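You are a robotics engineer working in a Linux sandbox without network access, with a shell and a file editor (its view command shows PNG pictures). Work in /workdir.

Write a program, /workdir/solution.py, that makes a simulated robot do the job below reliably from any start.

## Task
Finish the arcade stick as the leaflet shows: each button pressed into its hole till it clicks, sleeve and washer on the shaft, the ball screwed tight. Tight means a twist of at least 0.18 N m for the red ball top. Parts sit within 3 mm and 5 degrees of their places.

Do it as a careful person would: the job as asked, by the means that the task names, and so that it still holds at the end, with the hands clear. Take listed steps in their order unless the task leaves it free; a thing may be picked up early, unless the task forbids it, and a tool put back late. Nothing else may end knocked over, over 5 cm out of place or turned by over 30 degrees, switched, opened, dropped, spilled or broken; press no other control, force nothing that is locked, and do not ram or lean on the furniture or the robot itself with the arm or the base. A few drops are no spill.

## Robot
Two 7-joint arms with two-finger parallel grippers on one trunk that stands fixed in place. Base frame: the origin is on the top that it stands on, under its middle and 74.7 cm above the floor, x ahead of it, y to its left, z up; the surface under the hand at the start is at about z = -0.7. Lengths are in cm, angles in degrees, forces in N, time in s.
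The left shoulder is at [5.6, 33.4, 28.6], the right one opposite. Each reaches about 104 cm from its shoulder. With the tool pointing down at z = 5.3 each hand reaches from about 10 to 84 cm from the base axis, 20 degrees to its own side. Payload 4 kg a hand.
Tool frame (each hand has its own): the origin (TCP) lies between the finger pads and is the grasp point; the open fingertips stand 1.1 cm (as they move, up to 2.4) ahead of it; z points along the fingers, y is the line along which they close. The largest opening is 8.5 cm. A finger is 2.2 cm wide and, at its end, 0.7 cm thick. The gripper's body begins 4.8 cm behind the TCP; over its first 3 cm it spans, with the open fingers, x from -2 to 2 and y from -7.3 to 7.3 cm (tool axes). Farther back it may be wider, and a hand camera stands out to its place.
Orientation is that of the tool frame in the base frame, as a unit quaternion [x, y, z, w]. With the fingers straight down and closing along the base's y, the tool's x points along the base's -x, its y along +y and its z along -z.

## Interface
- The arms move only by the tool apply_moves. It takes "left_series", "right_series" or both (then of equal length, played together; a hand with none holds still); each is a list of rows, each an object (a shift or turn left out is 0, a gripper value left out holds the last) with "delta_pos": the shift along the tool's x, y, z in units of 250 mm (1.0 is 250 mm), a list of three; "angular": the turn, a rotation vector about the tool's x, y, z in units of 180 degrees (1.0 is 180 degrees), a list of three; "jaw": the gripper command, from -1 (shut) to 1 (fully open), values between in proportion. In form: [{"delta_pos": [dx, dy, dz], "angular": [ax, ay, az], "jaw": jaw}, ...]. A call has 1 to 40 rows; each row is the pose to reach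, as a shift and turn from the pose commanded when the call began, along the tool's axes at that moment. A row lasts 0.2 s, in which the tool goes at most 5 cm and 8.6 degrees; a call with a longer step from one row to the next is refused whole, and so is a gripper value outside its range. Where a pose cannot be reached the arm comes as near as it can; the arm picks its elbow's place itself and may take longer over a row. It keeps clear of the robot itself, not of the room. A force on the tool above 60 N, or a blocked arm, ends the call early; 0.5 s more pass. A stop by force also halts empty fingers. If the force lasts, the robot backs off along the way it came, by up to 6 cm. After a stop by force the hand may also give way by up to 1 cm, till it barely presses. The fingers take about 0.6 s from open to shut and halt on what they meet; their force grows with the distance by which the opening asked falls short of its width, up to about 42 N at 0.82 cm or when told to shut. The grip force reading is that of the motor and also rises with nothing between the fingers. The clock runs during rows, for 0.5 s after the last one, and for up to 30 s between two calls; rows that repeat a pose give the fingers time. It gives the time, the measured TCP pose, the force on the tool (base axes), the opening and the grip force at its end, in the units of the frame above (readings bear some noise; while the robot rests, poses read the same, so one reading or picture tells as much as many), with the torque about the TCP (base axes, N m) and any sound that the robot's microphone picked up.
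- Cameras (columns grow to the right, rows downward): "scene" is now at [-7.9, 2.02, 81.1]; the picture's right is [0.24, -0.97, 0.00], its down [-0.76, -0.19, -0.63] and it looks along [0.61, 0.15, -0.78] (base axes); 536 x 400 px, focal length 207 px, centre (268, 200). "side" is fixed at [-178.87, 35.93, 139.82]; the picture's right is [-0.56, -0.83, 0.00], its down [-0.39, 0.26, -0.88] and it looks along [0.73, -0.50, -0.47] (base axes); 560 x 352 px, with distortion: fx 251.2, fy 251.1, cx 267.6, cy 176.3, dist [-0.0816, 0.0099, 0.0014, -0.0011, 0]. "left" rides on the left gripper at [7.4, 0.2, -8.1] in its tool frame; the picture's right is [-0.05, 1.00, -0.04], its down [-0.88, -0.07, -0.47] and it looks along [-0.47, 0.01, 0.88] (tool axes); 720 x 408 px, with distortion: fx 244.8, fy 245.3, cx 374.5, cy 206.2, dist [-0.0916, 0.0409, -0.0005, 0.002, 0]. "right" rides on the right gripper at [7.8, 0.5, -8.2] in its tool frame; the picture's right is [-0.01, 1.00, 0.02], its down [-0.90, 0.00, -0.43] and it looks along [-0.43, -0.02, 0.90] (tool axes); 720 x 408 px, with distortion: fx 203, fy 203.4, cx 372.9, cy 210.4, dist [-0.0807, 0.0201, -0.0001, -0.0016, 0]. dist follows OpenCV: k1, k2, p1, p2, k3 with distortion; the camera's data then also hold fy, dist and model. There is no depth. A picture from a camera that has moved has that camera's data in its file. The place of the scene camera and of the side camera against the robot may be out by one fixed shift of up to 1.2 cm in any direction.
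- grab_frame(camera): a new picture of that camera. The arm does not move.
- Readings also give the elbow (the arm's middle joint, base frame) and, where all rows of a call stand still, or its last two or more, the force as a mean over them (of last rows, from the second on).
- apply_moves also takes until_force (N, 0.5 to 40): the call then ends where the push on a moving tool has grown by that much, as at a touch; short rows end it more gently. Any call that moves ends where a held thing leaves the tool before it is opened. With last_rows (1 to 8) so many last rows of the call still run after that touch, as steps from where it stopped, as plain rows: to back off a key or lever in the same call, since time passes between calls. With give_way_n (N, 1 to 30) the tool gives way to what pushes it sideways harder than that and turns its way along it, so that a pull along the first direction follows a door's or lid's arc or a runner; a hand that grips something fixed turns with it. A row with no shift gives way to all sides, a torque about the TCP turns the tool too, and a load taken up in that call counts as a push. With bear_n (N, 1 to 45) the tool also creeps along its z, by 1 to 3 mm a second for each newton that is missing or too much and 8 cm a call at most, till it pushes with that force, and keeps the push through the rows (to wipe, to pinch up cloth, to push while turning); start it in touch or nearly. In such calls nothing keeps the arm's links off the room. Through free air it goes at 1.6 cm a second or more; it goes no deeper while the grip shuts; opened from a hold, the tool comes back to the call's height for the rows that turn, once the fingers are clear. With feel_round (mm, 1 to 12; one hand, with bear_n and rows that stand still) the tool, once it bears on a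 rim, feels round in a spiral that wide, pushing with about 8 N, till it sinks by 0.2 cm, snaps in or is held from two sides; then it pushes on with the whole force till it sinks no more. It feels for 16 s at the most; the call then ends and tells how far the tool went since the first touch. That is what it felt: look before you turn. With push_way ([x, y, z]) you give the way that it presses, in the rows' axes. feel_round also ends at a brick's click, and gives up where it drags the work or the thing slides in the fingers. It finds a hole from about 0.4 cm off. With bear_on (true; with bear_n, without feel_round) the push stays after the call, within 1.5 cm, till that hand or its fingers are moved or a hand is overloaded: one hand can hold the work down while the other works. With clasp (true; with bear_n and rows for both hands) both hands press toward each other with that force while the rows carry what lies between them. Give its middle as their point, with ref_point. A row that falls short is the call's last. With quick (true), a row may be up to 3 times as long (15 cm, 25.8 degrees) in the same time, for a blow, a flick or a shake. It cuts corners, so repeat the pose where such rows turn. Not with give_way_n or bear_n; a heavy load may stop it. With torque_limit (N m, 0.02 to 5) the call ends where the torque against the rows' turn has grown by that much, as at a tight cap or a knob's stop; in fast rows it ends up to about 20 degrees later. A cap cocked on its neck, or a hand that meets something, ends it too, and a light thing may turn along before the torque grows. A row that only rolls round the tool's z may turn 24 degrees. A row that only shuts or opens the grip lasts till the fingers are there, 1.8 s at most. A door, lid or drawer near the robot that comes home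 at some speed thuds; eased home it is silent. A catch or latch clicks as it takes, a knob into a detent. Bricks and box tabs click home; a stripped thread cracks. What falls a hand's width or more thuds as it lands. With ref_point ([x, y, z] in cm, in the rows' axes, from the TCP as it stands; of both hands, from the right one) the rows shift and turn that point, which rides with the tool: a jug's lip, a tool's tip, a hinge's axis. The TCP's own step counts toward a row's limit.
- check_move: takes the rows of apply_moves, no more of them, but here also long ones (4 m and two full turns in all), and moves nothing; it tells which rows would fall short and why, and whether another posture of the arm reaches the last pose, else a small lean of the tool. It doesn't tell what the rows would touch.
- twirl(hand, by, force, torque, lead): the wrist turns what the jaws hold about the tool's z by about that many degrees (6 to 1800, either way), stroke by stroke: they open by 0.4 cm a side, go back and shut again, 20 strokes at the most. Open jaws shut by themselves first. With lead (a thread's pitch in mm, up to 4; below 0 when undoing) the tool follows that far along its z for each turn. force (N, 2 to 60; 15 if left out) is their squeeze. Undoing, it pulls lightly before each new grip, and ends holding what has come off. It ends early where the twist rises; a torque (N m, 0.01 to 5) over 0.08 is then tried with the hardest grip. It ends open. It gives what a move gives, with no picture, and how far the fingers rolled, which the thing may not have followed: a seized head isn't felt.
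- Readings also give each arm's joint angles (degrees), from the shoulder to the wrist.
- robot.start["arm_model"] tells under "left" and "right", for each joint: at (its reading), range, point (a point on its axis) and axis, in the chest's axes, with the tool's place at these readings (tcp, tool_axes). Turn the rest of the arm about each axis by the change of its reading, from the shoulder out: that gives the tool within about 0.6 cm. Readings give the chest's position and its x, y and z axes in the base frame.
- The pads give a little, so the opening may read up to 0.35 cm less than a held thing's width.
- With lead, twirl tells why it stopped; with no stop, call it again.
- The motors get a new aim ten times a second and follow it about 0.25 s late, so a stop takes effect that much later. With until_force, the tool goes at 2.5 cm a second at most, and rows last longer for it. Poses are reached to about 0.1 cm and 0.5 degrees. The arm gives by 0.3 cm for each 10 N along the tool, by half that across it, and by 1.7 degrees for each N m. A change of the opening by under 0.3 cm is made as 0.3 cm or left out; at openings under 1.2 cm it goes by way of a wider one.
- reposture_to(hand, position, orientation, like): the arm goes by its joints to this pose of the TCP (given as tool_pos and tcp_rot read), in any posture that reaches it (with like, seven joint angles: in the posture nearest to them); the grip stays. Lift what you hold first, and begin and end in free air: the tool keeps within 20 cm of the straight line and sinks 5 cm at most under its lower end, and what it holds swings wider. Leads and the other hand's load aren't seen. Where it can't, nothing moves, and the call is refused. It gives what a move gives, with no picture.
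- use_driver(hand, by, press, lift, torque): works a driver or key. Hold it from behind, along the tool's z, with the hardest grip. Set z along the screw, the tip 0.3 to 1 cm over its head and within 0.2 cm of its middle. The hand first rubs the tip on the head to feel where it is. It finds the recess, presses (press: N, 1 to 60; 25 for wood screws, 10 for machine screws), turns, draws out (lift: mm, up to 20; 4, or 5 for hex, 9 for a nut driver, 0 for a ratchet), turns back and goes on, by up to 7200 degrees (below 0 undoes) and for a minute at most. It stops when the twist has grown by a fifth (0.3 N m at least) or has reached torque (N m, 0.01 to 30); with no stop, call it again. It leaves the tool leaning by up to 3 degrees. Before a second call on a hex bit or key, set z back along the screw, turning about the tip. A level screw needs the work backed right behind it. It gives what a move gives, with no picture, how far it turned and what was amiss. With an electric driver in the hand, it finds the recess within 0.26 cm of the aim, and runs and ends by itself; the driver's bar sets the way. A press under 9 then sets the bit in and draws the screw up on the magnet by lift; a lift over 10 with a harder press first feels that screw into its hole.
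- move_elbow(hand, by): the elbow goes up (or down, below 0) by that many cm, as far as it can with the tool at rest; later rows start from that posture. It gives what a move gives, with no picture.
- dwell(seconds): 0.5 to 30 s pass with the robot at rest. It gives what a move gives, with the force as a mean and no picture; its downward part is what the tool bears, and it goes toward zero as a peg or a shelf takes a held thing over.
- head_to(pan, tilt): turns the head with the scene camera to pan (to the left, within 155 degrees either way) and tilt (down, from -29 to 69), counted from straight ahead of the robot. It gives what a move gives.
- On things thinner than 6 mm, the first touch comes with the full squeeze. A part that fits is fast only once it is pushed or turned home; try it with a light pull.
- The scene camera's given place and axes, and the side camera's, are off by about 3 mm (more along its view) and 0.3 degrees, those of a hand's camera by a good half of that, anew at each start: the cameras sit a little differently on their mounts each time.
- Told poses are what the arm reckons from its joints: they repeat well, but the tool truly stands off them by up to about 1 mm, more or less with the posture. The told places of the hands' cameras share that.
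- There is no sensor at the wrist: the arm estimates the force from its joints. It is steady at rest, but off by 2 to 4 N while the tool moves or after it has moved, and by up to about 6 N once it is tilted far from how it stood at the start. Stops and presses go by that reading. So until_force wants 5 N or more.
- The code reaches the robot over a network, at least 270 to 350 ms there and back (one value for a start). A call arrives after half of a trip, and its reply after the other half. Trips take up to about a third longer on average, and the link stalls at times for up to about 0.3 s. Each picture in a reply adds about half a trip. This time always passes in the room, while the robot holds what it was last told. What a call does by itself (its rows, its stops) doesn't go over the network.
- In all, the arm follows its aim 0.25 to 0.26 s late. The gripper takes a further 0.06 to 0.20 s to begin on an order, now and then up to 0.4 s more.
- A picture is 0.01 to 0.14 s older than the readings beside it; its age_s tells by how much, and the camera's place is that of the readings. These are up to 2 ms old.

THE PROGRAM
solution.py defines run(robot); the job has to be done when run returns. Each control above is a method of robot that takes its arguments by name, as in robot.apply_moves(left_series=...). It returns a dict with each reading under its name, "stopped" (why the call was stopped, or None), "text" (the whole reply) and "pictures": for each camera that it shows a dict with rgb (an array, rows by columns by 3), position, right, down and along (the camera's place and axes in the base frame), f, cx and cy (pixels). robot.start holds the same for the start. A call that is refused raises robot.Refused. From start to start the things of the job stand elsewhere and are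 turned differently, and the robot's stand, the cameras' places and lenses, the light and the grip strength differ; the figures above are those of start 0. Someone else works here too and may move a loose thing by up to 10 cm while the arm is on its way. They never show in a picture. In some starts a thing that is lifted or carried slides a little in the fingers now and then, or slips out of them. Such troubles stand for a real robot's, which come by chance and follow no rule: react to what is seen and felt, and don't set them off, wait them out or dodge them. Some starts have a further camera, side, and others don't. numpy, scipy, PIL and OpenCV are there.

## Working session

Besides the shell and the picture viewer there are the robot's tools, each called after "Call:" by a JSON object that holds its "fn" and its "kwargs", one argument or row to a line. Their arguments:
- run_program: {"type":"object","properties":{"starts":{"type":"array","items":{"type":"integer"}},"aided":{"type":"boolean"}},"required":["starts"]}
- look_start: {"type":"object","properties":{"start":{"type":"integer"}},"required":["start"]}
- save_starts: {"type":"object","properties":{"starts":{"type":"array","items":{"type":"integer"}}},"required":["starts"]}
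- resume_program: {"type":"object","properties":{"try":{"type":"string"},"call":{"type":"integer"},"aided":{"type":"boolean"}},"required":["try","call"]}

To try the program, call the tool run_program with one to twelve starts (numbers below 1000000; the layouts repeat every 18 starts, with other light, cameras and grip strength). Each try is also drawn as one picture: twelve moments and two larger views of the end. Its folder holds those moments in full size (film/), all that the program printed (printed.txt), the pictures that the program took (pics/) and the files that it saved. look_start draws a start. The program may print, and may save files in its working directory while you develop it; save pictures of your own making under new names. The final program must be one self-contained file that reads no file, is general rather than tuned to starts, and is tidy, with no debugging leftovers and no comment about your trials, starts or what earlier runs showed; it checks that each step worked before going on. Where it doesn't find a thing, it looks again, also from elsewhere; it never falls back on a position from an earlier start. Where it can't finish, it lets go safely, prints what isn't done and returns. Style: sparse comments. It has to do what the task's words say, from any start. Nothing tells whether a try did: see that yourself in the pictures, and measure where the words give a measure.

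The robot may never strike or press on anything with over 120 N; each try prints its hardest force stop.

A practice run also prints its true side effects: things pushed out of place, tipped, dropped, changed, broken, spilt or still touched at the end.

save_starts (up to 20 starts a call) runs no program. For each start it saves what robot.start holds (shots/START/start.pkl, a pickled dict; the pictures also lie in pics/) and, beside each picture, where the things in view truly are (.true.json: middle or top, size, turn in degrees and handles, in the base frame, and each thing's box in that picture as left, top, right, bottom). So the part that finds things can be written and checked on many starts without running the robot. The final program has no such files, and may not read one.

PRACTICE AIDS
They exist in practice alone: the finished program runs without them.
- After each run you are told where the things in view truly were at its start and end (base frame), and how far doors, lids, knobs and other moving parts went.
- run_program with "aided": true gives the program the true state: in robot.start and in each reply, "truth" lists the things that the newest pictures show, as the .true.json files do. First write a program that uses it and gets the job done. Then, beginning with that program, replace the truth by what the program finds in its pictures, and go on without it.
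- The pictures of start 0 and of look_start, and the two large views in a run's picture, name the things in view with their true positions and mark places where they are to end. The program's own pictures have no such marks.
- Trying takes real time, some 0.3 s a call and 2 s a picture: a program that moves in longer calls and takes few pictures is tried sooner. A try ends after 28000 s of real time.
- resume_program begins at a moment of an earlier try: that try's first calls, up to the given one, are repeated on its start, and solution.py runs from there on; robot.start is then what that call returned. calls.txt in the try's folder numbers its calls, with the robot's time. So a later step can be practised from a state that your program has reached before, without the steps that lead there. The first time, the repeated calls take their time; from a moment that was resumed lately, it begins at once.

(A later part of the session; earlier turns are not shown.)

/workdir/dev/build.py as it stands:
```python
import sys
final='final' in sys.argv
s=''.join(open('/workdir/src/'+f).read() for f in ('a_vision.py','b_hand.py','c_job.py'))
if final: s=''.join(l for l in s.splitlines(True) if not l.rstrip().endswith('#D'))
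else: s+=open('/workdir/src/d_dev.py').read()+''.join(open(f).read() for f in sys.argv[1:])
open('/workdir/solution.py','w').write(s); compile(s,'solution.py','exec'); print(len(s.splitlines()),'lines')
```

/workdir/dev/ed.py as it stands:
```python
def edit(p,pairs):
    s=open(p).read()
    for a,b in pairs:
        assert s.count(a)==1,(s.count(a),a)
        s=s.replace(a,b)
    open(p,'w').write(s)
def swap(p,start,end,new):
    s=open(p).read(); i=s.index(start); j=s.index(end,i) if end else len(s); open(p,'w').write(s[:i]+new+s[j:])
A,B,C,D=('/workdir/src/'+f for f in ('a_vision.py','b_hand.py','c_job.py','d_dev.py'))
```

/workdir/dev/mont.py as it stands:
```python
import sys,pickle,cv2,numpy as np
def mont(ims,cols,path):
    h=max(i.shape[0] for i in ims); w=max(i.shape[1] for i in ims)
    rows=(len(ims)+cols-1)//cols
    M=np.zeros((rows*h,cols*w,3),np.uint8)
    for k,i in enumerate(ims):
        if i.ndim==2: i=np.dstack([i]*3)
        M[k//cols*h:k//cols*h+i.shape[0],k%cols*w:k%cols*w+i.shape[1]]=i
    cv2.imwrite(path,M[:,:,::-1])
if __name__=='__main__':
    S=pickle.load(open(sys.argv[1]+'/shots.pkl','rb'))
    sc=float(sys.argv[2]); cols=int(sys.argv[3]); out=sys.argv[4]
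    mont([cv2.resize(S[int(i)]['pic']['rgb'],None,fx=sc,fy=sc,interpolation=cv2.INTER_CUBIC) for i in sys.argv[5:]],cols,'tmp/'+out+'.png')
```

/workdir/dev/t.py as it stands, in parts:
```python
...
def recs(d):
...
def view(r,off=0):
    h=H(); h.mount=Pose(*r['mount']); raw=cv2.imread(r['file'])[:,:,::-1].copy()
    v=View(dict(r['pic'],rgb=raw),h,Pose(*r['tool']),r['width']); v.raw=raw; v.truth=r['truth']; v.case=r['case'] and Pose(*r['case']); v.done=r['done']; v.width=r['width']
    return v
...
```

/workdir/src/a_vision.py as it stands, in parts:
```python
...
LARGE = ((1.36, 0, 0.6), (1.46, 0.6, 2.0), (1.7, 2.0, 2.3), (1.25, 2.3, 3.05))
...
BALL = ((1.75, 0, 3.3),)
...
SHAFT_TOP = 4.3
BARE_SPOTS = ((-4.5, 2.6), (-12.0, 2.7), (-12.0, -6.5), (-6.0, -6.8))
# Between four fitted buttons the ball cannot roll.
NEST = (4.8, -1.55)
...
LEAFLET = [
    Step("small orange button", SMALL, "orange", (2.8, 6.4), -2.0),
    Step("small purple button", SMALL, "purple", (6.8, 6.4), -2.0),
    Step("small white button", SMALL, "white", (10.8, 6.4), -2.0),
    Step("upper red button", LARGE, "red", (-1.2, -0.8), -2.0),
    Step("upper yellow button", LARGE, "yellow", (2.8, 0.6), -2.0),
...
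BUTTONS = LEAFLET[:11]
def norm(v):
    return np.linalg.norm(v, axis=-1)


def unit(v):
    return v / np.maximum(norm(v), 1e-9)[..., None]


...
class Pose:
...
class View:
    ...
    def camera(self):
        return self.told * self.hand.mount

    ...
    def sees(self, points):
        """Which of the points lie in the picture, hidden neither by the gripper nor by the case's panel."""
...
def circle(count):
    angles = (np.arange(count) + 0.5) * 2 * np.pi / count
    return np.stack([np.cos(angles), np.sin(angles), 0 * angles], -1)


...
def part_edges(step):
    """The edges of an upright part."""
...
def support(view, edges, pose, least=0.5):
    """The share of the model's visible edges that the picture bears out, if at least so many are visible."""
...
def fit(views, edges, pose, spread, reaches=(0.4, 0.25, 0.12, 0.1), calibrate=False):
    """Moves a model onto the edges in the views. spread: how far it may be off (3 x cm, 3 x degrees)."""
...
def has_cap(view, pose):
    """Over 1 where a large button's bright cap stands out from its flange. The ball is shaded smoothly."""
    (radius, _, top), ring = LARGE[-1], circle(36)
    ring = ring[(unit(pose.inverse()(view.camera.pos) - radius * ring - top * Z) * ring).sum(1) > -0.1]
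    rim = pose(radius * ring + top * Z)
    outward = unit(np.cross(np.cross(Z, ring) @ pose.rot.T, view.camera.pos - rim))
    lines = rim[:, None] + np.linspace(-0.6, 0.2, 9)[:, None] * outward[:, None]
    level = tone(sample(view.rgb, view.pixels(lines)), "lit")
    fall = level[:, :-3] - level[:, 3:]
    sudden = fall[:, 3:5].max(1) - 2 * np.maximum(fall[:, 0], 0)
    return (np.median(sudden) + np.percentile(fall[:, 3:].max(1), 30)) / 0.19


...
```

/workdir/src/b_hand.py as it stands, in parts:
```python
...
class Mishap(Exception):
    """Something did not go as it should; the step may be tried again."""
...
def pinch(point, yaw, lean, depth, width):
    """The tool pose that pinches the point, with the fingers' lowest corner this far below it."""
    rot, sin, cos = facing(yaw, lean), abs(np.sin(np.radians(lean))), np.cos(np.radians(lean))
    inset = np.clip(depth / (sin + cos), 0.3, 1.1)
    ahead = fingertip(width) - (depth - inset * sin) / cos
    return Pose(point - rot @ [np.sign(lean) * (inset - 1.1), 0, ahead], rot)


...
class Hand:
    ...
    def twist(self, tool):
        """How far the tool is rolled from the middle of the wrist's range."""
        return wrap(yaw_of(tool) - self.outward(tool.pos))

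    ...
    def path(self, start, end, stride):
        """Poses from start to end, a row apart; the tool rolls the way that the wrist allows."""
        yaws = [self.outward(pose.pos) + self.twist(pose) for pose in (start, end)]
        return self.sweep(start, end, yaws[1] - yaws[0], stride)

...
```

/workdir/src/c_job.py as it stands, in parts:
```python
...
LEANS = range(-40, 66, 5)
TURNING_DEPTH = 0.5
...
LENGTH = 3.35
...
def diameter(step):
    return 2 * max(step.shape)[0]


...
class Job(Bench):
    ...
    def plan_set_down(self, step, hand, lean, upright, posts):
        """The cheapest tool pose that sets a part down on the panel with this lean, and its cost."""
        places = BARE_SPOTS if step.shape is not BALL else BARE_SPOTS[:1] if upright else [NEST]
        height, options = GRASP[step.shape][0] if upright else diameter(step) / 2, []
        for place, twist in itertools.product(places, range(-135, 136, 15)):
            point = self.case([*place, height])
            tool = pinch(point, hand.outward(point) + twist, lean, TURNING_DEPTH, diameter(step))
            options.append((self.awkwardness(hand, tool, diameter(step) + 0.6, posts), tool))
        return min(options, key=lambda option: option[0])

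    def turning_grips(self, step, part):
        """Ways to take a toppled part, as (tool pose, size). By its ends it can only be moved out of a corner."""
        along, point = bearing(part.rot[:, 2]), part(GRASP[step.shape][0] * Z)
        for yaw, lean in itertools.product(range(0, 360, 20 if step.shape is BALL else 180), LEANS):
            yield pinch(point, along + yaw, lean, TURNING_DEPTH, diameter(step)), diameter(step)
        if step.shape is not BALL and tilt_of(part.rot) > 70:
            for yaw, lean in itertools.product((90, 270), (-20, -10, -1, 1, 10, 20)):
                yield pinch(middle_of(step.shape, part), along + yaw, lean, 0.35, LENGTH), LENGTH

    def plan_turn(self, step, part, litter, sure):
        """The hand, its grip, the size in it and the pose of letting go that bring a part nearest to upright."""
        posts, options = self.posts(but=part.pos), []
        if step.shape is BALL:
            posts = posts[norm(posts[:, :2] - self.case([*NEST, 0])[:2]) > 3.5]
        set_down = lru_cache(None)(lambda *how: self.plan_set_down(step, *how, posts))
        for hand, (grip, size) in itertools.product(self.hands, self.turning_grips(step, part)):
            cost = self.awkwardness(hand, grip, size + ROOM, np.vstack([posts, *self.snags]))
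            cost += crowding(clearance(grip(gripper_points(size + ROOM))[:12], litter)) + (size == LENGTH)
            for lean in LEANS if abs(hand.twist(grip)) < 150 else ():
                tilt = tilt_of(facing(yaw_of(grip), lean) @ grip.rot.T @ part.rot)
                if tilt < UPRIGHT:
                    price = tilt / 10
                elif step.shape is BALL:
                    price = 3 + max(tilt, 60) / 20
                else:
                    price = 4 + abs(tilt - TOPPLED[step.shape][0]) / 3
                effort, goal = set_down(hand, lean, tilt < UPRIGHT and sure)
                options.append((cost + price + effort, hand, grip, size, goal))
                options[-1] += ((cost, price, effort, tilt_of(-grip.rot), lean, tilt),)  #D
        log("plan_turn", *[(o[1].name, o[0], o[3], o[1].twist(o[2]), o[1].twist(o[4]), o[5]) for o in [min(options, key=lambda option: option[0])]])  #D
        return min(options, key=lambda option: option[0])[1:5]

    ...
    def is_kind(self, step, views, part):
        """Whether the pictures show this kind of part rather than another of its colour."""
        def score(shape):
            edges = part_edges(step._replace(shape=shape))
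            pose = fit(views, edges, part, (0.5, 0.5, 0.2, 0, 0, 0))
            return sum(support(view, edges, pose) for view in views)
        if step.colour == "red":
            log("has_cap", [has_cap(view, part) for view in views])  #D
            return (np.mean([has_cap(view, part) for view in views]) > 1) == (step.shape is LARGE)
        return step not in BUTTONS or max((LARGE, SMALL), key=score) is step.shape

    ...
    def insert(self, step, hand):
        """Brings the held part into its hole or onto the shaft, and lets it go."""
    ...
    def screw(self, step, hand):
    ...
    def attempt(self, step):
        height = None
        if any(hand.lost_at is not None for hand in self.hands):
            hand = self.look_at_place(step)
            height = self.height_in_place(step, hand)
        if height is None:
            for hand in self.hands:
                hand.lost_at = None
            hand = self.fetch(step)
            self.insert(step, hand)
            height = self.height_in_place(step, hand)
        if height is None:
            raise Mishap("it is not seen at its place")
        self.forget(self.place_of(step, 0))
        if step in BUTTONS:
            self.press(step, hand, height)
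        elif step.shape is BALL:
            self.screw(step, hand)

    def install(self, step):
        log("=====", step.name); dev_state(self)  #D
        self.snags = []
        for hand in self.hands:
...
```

```bash
cd /workdir && ls runs | tail -20 && ls runs/017_start22 && cat tmp/x2.py && cat tmp/xr.py | cut -c1-200 && cat dev/t.py && cat dev/mkresume.py
```

```text
013_start19
014_start19
015_start0
015_start19
016_start11
016_start3
016_start7
017_start22
017_start23
017_start27
017_start28
017_start29
017_start30
017_start31
017_start32
017_start33
017_start34
018_start7
019_start7
020_start7
calls.txt
film
film.png
log.txt
moves.txt
pics
printed.txt
solution.py
states.txt
views.pkl


def tip_over(job, step, spot, lean, drop=0.4, around=False):
    """Takes a part and lets it go leaning over the spot."""
    log("===== scatter", step.name)
    hand = job.fetch(step)
    if spot is None: spot = (hand.taken_at * hand.held).pos
    tool = Pose(rot=facing(hand.outward(spot) - 70 * hand.side * 0, lean))
    mid = step.shape[-1][2] / 2 * Z
    tool += spot + (max(diameter(step) / 2, mid[2]) + 0.3 + drop) * Z - (tool * hand.held)(mid)
    if step.shape is WASHER: tool += -1.2 * Z
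    job.travel(hand, tool + 4 * Z); hand.lower(tool, 0.6)
    hand.grip(hand.width + 1.5); hand.move(hand.aim + 6 * Z)
    point = np.array([*spot[:2], job.table + 20])
    job.survey(hand, point)
    log("scattered", dev_truth(step, Pose(spot)))
    return hand


def run(robot):
    job = Job(robot); dev_start(job)
    job.prepare()
    L = LEAFLET
    rt = np.median([e.pose.pos for e in job.loose if e.pose.pos[1] < -5], 0); lt = np.median([e.pose.pos for e in job.loose if e.pose.pos[1] > -5], 0)
    c = job.case.pos * (1, 1, 0) + job.table * Z
    front = np.cross(Z, unit(rt - lt))
    tip_over(job, L[0], None, 50)
    tip_over(job, L[1], c + 17 * front + 8 * unit(rt - lt), 50)
    tip_over(job, L[2], job.case([-7, 5.5, 0]), 40, 0.1)
    tip_over(job, L[7], None, 40)
    tip_over(job, L[3], None, 40)
    tip_over(job, L[11], c + 17 * front + 16 * unit(rt - lt), 45)
    tip_over(job, L[12], c + 16 * front, 0)
    hand = tip_over(job, L[13], None, 62, 0.0)
    for k in range(2):
        ball = np.array([t for t in _D["truth"] if "ball" in t["name"]][0]["centre"])
        for twist, lean, back in ((0, 0, 0), (-90, 0, 0), (90, 0, 0), (-120, 0, 3), (0, 0, 3), (120, 0, 3), (0, 45, 0)):
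            rot = facing(hand.outward(ball) + twist, lean)
            job.travel(hand, hand.within_reach(Pose(ball - 6 * rot[:, 2] + back * rot[:, 0], rot)), 8.5); hand.look()
        if k: break
        grip = pinch(ball, hand.outward(ball), 8, 1.0, 3.5)
        job.travel(hand, grip + 4 * Z, 4.7); hand.lower(grip, 0.5); hand.grip(3.05)
        end = Pose(ball, facing(hand.outward(ball), 62)) * Pose(ball, grip.rot).inverse() * grip
        hand.move(grip + 2 * Z, end + 2 * Z, stride=1); hand.lower(end, 0.4); hand.let_go(5)
        job.survey(hand, ball + 19 * Z)
        log("scattered", dev_truth(L[13], Pose(ball - 1.65 * Z)))
    dev_state(job)
    dev_end(job)


def _prep(job):
    dev_restore(job, {'case': ([45.679398267674316, -5.389837804404468, 3.6671826883335057], [[-0.7560879927976535, -0.6544699742136508, 3.343098070866447e-11], [0.6544699742136507, -0.756087992797653
    job.ground = np.vstack([job.ground, [job.place_of(s, 0) for s in LEAFLET]])
Job.prepare = _prep
import sys,pickle,glob,cv2,numpy as np,time
sys.path.insert(0,'/workdir/dev'); sys.path.insert(0,'/workdir/src')
from mont import mont
from a_vision import *
import a_vision
a_vision.log=lambda *a: LOG.append(a)
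LOG=[]
np.set_printoptions(precision=2,suppress=True,linewidth=170)
class H:
    def __init__(s): s.mount=Pose()
def load(d):
    S=pickle.load(open(d+'/shots.pkl','rb')); hs={'left':H(),'right':H()}; V=[]
    for s in S:
        h=s['cam']
        if h not in hs: V.append(None); continue
        r=s['read']; v=View(s['pic'],hs[h],Pose(r[h+'_tool_pos'],Rotation.from_quat(r[h+'_tcp_rot']).as_matrix()),r[h+'_width'])
        v.truth=s['truth']; v.raw=s['pic']['rgb']; v.tag=s['tag']; V.append(v)
    return V
def draw(v,items,sc=1,mask=True):
    im=cv2.resize(v.raw,None,fx=sc,fy=sc,interpolation=cv2.INTER_CUBIC)
    if mask:
        cs,_=cv2.findContours(cv2.resize((v.clear>.5).astype(np.uint8),None,fx=sc,fy=sc),cv2.RETR_LIST,cv2.CHAIN_APPROX_NONE); cv2.drawContours(im,cs,-1,(255,0,255),1)
    for e,p in items:
        for P,T,c in shown(v,e,p):
            for u in v.pixels(P): cv2.circle(im,tuple(np.round((u+.5)*sc-.5).astype(int)),1 if sc>1.5 else 0,(0,255,0) if c!='green' else (255,0,0),-1)
    return im
def tr(v,n): return [t for t in v.truth if n in t['name']]
def tname(s):
    return {SLEEVE:'shaft sleeve',WASHER:'dust washer',BALL:'red ball top'}.get(s.shape) or ('large ' if s.shape is LARGE else 'small ')+s.colour+' button'
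KINDS=list({(s.shape,s.colour):s for s in LEAFLET}.values())
def calib(V):
    E=case_edges([])
    for idx in((4,5,6),(11,12,13)):
        T=tr(V[idx[2]],'case')[0]; vs=[V[i] for i in idx if tr(V[i],'case')[0]['centre']==T['centre']]
        q=fit(vs,E,Pose(T['centre'],turn(Z,T['yaw'])),(1,1,1,0,0,5),(.7,.5,.3,.15,.1,.1),calibrate=True)
        vs[0].hand.mount*=Pose(Z*(T['centre'][2]+.1-q.pos[2])@vs[0].camera.rot)
    return T['centre'][2]-4.4
def crop(v,items,P,half=45,sc=4):
    im=draw(v,items,sc); u=(v.pixels(P)*sc).astype(int); h=half*sc
    im=cv2.copyMakeBorder(im,h,h,h,h,0); return im[u[1]:u[1]+2*h,u[0]:u[0]+2*h]
def recs(d):
    R={}; F=sorted([f for f in glob.glob(d+'/pics/*.png') if '/000_' not in f],key=lambda f:int(f.split('/')[-1].split('_')[0]))
    with open(d+'/views.pkl','rb') as f:
        while True:
            try: r=pickle.load(f); r['file']=F[len(R)] if len(R)<len(F) else None; R[r['n']]=r
            except EOFError:
                if len(F)>len(R):
                    for r,f in zip(R.values(),F[len(F)-len(R):]): r['file']=f
                return R
def view(r,off=0):
    h=H(); h.mount=Pose(*r['mount']); raw=cv2.imread(r['file'])[:,:,::-1].copy()
    v=View(dict(r['pic'],rgb=raw),h,Pose(*r['tool']),r['width']); v.raw=raw; v.truth=r['truth']; v.case=r['case'] and Pose(*r['case']); v.done=r['done']; v.width=r['width']
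    return v
def marks(v,items,sc=2):
    im=draw(v,[],sc)
    for e,p in items:
        for P,T,c in shown(v,e,p):
            o,w,rate=v.match(P,T,c,.15); uv,n=v.project(P,T)
            for u,k,oo,ww in zip(uv,n,o,w):
                f=lambda x:tuple(np.round((x+.5)*sc-.5).astype(int))
                if ww>0: cv2.line(im,f(u),f(u+k*oo),(255,0,0),1)
                cv2.circle(im,f(u),0 if sc<4 else 1,(0,255,0) if ww>0 else (0,0,255),-1)
    return im
import sys,re,subprocess
d,n=sys.argv[1],int(sys.argv[2])
st=[l for l in open('/workdir/runs/%s/states.txt'%d) if int(l.split()[0])<=n][-1]
state=eval(st.split(' ',1)[1])
if not state['ground']:
    l=[l for l in open('/workdir/runs/%s/log.txt'%d) if ' stock ' in l][0]
    state['ground']=[[float(x) for x in m[1].split()] for m in re.findall(r'([\d.]+) \[([-\d. ]+)\]',l) if float(m[0])>.7]
open('/workdir/tmp/xr.py','w').write('''

def _prep(job):
    dev_restore(job, %r)
    job.ground = np.vstack([job.ground, [job.place_of(s, 0) for s in LEAFLET]])
Job.prepare = _prep
'''%state)
print('state of call',st.split()[0],'done',state['done'])
subprocess.run(['python3','/workdir/dev/build.py','/workdir/tmp/xr.py',*sys.argv[3:]])
```

View /workdir/start0/pics/000_scene.png

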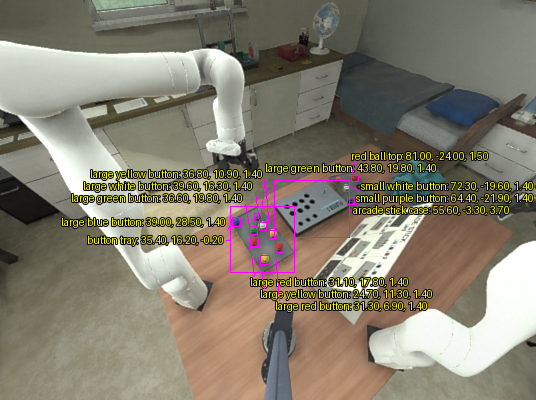

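```bash
cd /workdir && for d in runs/01[5-7]*; do echo -n "$d: "; grep "=====\|has_cap" $d/log.txt | grep -B1 has_cap | grep -v '^--' | sed 's/^[0-9]* [0-9]*s //; s/===== //; s/has_cap//; s/ red button//' | tr '\n' ' '; echo; done; echo; for d in runs/017*; do echo "$d: "; sed -n '/===== sleeve/,$p' $d/log.txt | grep "in_place\|twirl\|inserted\|felt" | sed 's/size.*//' | cut -c1-150; done
```

```text
runs/015_start0: upper  [2.86 3.04] lower  [2.97 2.77] ball top  [0.44 0.36] 
runs/015_start19: upper  [2.62 3.03] lower  [2.38 2.88] ball top  [0.39 0.39] 
runs/016_start11: 
runs/016_start3: scatter upper  [2.03 2.36] scatter ball top  [0.27 0.10] 
runs/016_start7: scatter upper  [2.41 2.25] scatter ball top  [0.31 0.04] 
runs/017_start22: upper  [2.68 2.87] lower  [1.06 2.06] ball top  [0.62 0.22] 
runs/017_start23: upper  [1.81 2.25] lower  [1.54 1.58] ball top  [0.58 0.28] 
runs/017_start27: upper  [1.76 2.36] lower  [1.93 2.30] ball top  [0.35 -0.77] 
runs/017_start28: upper  [1.72 0.99] lower  [1.50 1.31] ball top  [0.17 0.23] 
runs/017_start29: upper  [1.60 1.79] lower  [1.22 0.74]  [0.88 0.76]  [0.98 1.04] ball top  [0.02 -0.08] 
runs/017_start30: upper  [2.73 2.75] lower  [3.27 2.83] ball top  [0.64 0.03] 
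runs/017_start31: upper  [2.80 2.74] lower  [2.40 2.78] ball top  [0.28 0.00] 
runs/017_start32: 
runs/017_start33: upper  [2.98 2.30] lower  [1.39 1.22] ball top  [0.40 -0.58] 
runs/017_start34: upper  [2.35 2.53] lower  [2.96 2.06] ball top  [0.08 -0.27] 

runs/017_start22: 
336 662s inserted 0.27 -0.03 [-1.40 0.10 1.00]
339 666s in_place 0.57 [0.00 0.01 -0.04] black TRUTH-est [0.01 -0.03 -0.01] 
353 693s inserted 1.08 0.02 [-1.60 -0.20 -1.20]
356 697s in_place 0.82 [-0.00 0.02 -0.16] black TRUTH-est [0.02 -0.00 -0.06] 
372 732s felt [0.03 0.02 3.96] stopped in row 5 (right hand): it sank and bears again, or is held from two sides; the commanded pose is now the measur
372 732s inserted 3.96 0.36 [-0.90 0.70 0.10]
376 740s in_place 0.90 [0.02 0.03 0.50] red TRUTH-est [0.03 -0.06 0.54] 
381 800s twirl 720.00 [0.00 -0.03 -0.16] None 
382 861s twirl 1440.00 [-0.02 -0.08 -0.22] None 
383 928s twirl 2095.00 [-0.08 0.03 -0.24] the twist at the wrist rose to the torque asked for 
385 930s in_place 0.89 [0.00 0.01 -0.07] red TRUTH-est [0.03 -0.06 -0.06] 
runs/017_start23: 
346 704s inserted 0.29 -0.01 [-0.10 0.20 0.80]
349 708s in_place 0.59 [-0.02 0.02 0.04] black TRUTH-est [-0.10 0.04 -0.07] 
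363 739s inserted 0.90 0.03 [-0.40 1.40 -0.30]
366 742s in_place 0.81 [0.02 -0.03 -0.05] black TRUTH-est [-0.03 0.05 -0.12] 
382 778s felt [-0.13 -0.10 3.86] stopped in row 5 (right hand): it sank and bears again, or is held from two sides; the commanded pose is now the meas
382 778s inserted 3.86 0.26 [-2.40 0.90 1.20]
386 786s in_place 0.81 [-0.06 -0.03 0.61] red TRUTH-est [-0.18 -0.08 0.48] 
391 846s twirl 720.00 [-0.07 -0.06 -0.13] None 
392 906s twirl 1440.00 [-0.12 -0.11 -0.16] None 
393 974s twirl 2078.00 [-0.17 -0.12 -0.35] the twist at the wrist rose to the torque asked for 
395 976s in_place 0.80 [-0.01 -0.03 0.13] red TRUTH-est [-0.18 -0.08 -0.12] 
runs/017_start27: 
331 646s inserted 0.27 -0.03 [1.40 2.00 1.70]
334 649s in_place 0.57 [-0.01 0.03 0.29] black TRUTH-est [-0.11 -0.02 -0.10] 
348 676s inserted 0.82 -0.01 [0.90 0.50 1.80]
351 680s in_place 0.73 [-0.03 0.03 0.03] black TRUTH-est [-0.06 0.02 -0.15] 
367 714s felt [0.02 -0.02 4.04] stopped in row 5 (right hand): it sank and bears again, or is held from two sides; the commanded pose is now the measu
367 714s inserted 4.04 0.44 [1.40 0.30 1.90]
371 721s in_place 0.84 [0.01 0.02 0.53] red TRUTH-est [-0.06 -0.03 0.45] 
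376 781s twirl 720.00 [0.02 -0.02 -0.18] None 
377 840s twirl 1440.00 [0.13 -0.03 -0.32] None 
378 909s twirl 2070.00 [-0.11 -0.03 -0.26] the twist at the wrist rose to the torque asked for 
380 911s in_place 0.88 [0.01 0.02 -0.08] red TRUTH-est [-0.06 -0.03 -0.15] 
runs/017_start28: 
338 667s inserted 0.17 -0.13 [-0.10 0.70 1.80]
341 670s in_place 0.64 [0.00 0.00 0.01] black TRUTH-est [0.03 0.09 -0.13] 
355 698s inserted 1.15 0.01 [-2.70 0.20 0.30]
358 702s in_place 0.91 [-0.01 0.01 -0.04] black TRUTH-est [0.06 0.08 -0.08] 
374 737s felt [0.03 0.03 3.96] stopped in row 5 (right hand): it sank and bears again, or is held from two sides; the commanded pose is now the measur
374 737s inserted 3.96 0.35 [-1.80 0.60 0.40]
378 744s in_place 0.92 [0.01 0.02 0.49] red TRUTH-est [0.05 0.08 0.42] 
383 803s twirl 720.00 [0.06 0.03 -0.11] None 
384 863s twirl 1430.00 [0.08 0.03 -0.25] None 
385 930s twirl 2066.00 [0.11 0.01 -0.24] the twist at the wrist rose to the torque asked for 
387 932s in_place 0.90 [0.01 0.02 0.02] red TRUTH-est [0.05 0.08 -0.08] 
runs/017_start29: 
364 717s inserted 0.36 0.06 [2.70 -1.30 1.40]
367 720s in_place 0.65 [0.01 -0.01 0.10] black TRUTH-est [-0.02 -0.08 -0.03] 
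381 747s inserted 0.83 -0.03 [1.60 -0.30 2.00]
384 750s in_place 0.70 [0.00 -0.03 0.06] black TRUTH-est [-0.01 -0.06 0.02] 
400 783s felt [0.04 -0.05 4.09] stopped in row 5 (right hand): it sank and bears again, or is held from two sides; the commanded pose is now the measu
400 783s inserted 4.09 0.49 [2.10 -0.90 0.70]
404 790s in_place 0.87 [0.01 0.01 0.48] red TRUTH-est [-0.01 0.01 0.52] 
409 849s twirl 720.00 [0.04 -0.04 -0.10] None 
410 909s twirl 1440.00 [0.05 -0.03 -0.30] None 
411 975s twirl 2079.00 [0.09 -0.01 -0.41] the twist at the wrist rose to the torque asked for 
413 977s in_place 0.90 [0.00 0.02 -0.10] red TRUTH-est [-0.01 0.01 0.02] 
runs/017_start30: 
327 639s inserted 0.32 0.02 [-0.40 -3.20 1.30]
330 642s in_place 0.55 [0.02 -0.04 0.04] black TRUTH-est [0.11 -0.06 -0.03] 
344 668s inserted 1.04 0.01 [0.20 -1.10 3.40]
347 672s in_place 0.76 [-0.02 0.01 0.10] black TRUTH-est [0.00 -0.04 0.02] 
363 709s felt [-0.03 -0.08 3.90] stopped in row 5 (right hand): it sank and bears again, or is held from two sides; the commanded pose is now the meas
363 709s inserted 3.90 0.28 [-1.00 -2.10 1.20]
367 716s in_place 0.95 [-0.04 0.04 0.33] red TRUTH-est [-0.03 -0.04 0.52] 
372 776s twirl 720.00 [-0.01 -0.01 -0.07] None 
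373 836s twirl 1440.00 [-0.12 -0.05 -0.10] None 
374 902s twirl 2072.00 [-0.09 -0.02 -0.24] the twist at the wrist rose to the torque asked for 
376 904s in_place 0.81 [-0.01 -0.00 0.04] red TRUTH-est [-0.03 -0.04 -0.08] 
runs/017_start31: 
326 664s inserted 0.31 0.01 [0.70 -0.70 -0.30]
329 667s in_place 0.57 [-0.02 0.03 0.03] black TRUTH-est [-0.05 -0.07 -0.03] 
343 697s inserted 1.08 0.05 [0.10 0.70 -1.20]
346 700s in_place 0.72 [-0.05 0.04 0.08] black TRUTH-est [-0.07 -0.03 0.02] 
362 738s felt [-0.09 -0.04 4.11] stopped in row 5 (right hand): it sank and bears again, or is held from two sides; the commanded pose is now the meas
362 738s inserted 4.11 0.51 [-1.60 -1.60 0.00]
366 746s in_place 0.42 [-0.05 -0.04 0.58] red TRUTH-est [-0.18 -0.15 0.52] 
371 806s twirl 720.00 [-0.19 -0.15 -0.10] None 
372 866s twirl 1440.00 [-0.19 -0.13 -0.23] None 
373 933s twirl 2072.00 [-0.20 -0.16 -0.38] the twist at the wrist rose to the torque asked for 
375 934s in_place 0.65 [-0.02 -0.04 0.28] red TRUTH-est [-0.18 -0.15 -0.08] 
runs/017_start32: 
runs/017_start33: 
331 691s inserted 0.28 -0.02 [2.10 0.50 1.90]
334 694s in_place 0.68 [-0.00 0.00 0.09] black TRUTH-est [0.01 0.00 -0.02] 
348 722s inserted 0.87 0.01 [0.30 -2.60 2.20]
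351 726s in_place 0.71 [-0.02 0.01 0.07] black TRUTH-est [0.02 -0.01 0.03] 
367 762s felt [0.07 0.03 3.99] stopped in row 5 (right hand): it sank and bears again, or is held from two sides; the commanded pose is now the measur
367 762s inserted 3.99 0.39 [-0.20 -1.30 2.50]
371 769s in_place 0.86 [0.02 0.02 0.57] red TRUTH-est [0.01 -0.00 0.53] 
376 828s twirl 720.00 [0.01 -0.00 -0.11] None 
377 888s twirl 1440.00 [0.04 0.03 -0.26] None 
378 955s twirl 2072.00 [0.04 0.04 -0.37] the twist at the wrist rose to the torque asked for 
380 957s in_place 0.86 [0.01 0.02 -0.03] red TRUTH-est [0.01 -0.00 0.03] 
runs/017_start34: 
339 661s inserted 0.27 -0.03 [-2.30 -1.30 1.50]
342 664s in_place 0.66 [0.02 -0.03 0.12] black TRUTH-est [-0.02 -0.03 0.00] 
356 691s inserted 0.85 -0.05 [-1.60 -1.60 2.00]
359 695s in_place 0.78 [-0.01 -0.00 0.04] black TRUTH-est [-0.01 0.09 -0.05] 
375 734s felt [-0.01 0.01 3.98] stopped in row 5 (right hand): it sank and bears again, or is held from two sides; the commanded pose is now the measu
375 734s inserted 3.98 0.38 [0.70 0.00 2.30]
379 742s in_place 0.89 [-0.03 -0.00 0.60] red TRUTH-est [-0.04 -0.03 0.55] 
384 801s twirl 720.00 [-0.04 -0.02 -0.17] None 
385 861s twirl 1440.00 [-0.03 0.00 -0.23] None 
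386 928s twirl 2077.00 [0.02 -0.01 -0.30] the twist at the wrist rose to the torque asked for 
388 930s in_place 0.84 [-0.01 -0.01 0.07] red TRUTH-est [-0.04 -0.03 -0.05] 
```

```bash
cd /workdir && cat > tmp/hc.py <<'E'
import sys; sys.path.insert(0,'/workdir/dev')
from t import *
from multiprocessing import Pool
def work(d):
    out=[]
    R=recs(d)
    for n,r in R.items():
        if not r['truth'] or not r['case'] or not r['file']: continue
        T=[t for t in r['truth'] if t['name'] in('large red button','red ball top') and t['centre'][2]<r['case'][0][2]-1.5]
        if not T: continue
        v=view(r)
        for t in T:
            c=np.array(t['centre']); p=Pose(c-1.65*Z)
            if unit(v.camera.pos-c)[2]<.5 or not v.sees(c+circle(8)*1.7).all(): continue
            for st in (LEAFLET[3],LEAFLET[13]):
                q=fit([v],part_edges(st),p,(.5,.5,.3,0,0,0))
                out.append((t['name']=='red ball top',st.shape is BALL,norm(v.camera.pos-c),has_cap(v,q),support(v,part_edges(st),q)))
    return out
if __name__=='__main__':
    with Pool(4) as P: A=np.array(sum(P.map(work,sorted(glob.glob('/workdir/runs/017*'))),[]),float)
    for lo,hi in((0,20),(20,28),(28,38),(38,99)):
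        for ball in(0,1):
            for model in (0,1):
                a=A[(A[:,0]==ball)&(A[:,1]==model)&(A[:,2]>=lo)&(A[:,2]<hi)]
                if len(a): print(lo,hi,'ball' if ball else 'button','as','ball' if model else 'button',len(a),'cap',np.percentile(a[:,3],[0,5,25,50,75,95,100]),'sup',np.percentile(a[:,4],[5,50,95]))
E
nproc; time python3 tmp/hc.py
```

```text
2
0 20 button as button 63 cap [0.52 0.77 1.37 2.29 2.79 3.63 4.18] sup [0.72 0.82 0.9 ]
0 20 button as ball 63 cap [0.21 0.49 0.89 1.38 1.86 2.81 4.09] sup [0.44 0.7  0.94]
0 20 ball as button 67 cap [-0.74 -0.67 -0.12  0.07  0.25  0.62  0.9 ] sup [0.39 0.59 0.97]
0 20 ball as ball 67 cap [-0.77 -0.59 -0.23 -0.02  0.15  0.55  0.82] sup [0.87 0.93 0.98]
20 28 button as button 71 cap [0.49 1.04 1.54 1.89 2.56 3.26 4.18] sup [0.71 0.79 0.94]
20 28 button as ball 71 cap [0.03 0.4  0.97 1.28 1.74 2.68 3.51] sup [0.43 0.64 0.94]
20 28 ball as button 51 cap [-0.17 -0.07  0.06  0.2   0.45  0.74  1.04] sup [0.4  0.83 0.96]
20 28 ball as ball 51 cap [-0.17 -0.12 -0.01  0.13  0.32  0.63  0.94] sup [0.88 0.93 0.97]
28 38 button as button 68 cap [-0.64  0.83  1.54  2.01  2.51  3.2   3.57] sup [0.64 0.79 0.85]
28 38 button as ball 68 cap [-0.37  0.29  0.8   1.24  1.63  2.2   3.05] sup [0.4  0.5  0.73]
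28 38 ball as button 22 cap [0.09 0.1  0.16 0.2  0.27 0.38 0.39] sup [0.35 0.36 0.43]
28 38 ball as ball 22 cap [-0.07 -0.07  0.02  0.18  0.24  0.33  0.39] sup [0.79 0.88 0.95]
38 99 button as button 232 cap [-0.67  0.03  0.69  0.96  1.37  2.07  2.75] sup [0.53 0.72 0.89]
38 99 button as ball 232 cap [-1.47 -0.86  0.57  0.93  1.22  1.78  2.21] sup [0.44 0.67 0.88]
38 99 ball as button 62 cap [-0.14 -0.07  0.12  0.25  0.54  0.85  0.9 ] sup [0.36 0.61 0.94]
38 99 ball as ball 62 cap [-0.11 -0.02  0.06  0.19  0.38  0.69  0.87] sup [0.79 0.89 0.97]
real	0m13.284s
user	0m24.708s
sys	0m0.609s
```

```bash
cd /workdir && cp -r src src_v3 && cat > tmp/e.py <<'E'
import sys; sys.path.insert(0,'/workdir/dev')
from ed import *
edit(A,[("BARE_SPOTS = ((-4.5, 2.6),","BARE_SPOTS = ((-5.3, 2.6),"),
("30)) / 0.19","30)) / 0.135")])
edit(C,[
('''        places = BARE_SPOTS if step.shape is not BALL else BARE_SPOTS[:1] if upright else [NEST]
''','''        places = BARE_SPOTS if upright and step in BUTTONS else BARE_SPOTS[:1]
        if step.shape is BALL and not upright:
            places = [NEST]
'''),
('''        """Ways to take a toppled part, as (tool pose, size). By its ends it can only be moved out of a corner."""''',
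'''        """Ways to take a toppled part: tool pose, size, and leans to set it down with. By its ends it is only moved."""'''),
('''            yield pinch(point, along + yaw, lean, TURNING_DEPTH, diameter(step)), diameter(step)
''','''            yield pinch(point, along + yaw, lean, TURNING_DEPTH, diameter(step)), diameter(step), LEANS
'''),
('''lean, 0.35, LENGTH), LENGTH
''','''lean, 0.35, LENGTH), LENGTH, [lean]
'''),
("for hand, (grip, size) in itertools","for hand, (grip, size, leans) in itertools"),
("for lean in LEANS if abs(hand.twist(grip)) < 150","for lean in leans if abs(hand.twist(grip)) < 150"),
('''            return (np.mean([has_cap(view, part) for view in views]) > 1) == (step.shape is LARGE)
''','''            cap = np.mean([has_cap(view, part) for view in views])
            return cap > 1 if step.shape is LARGE else cap < 1.6
'''),
('''            self.screw(step, hand)

''','''            self.screw(step, hand)
        elif height > 0.45:
            raise Mishap("it has not come down to the panel")

'''),
])
E
python3 tmp/e.py && python3 dev/build.py
```

```text
1612 lines
```

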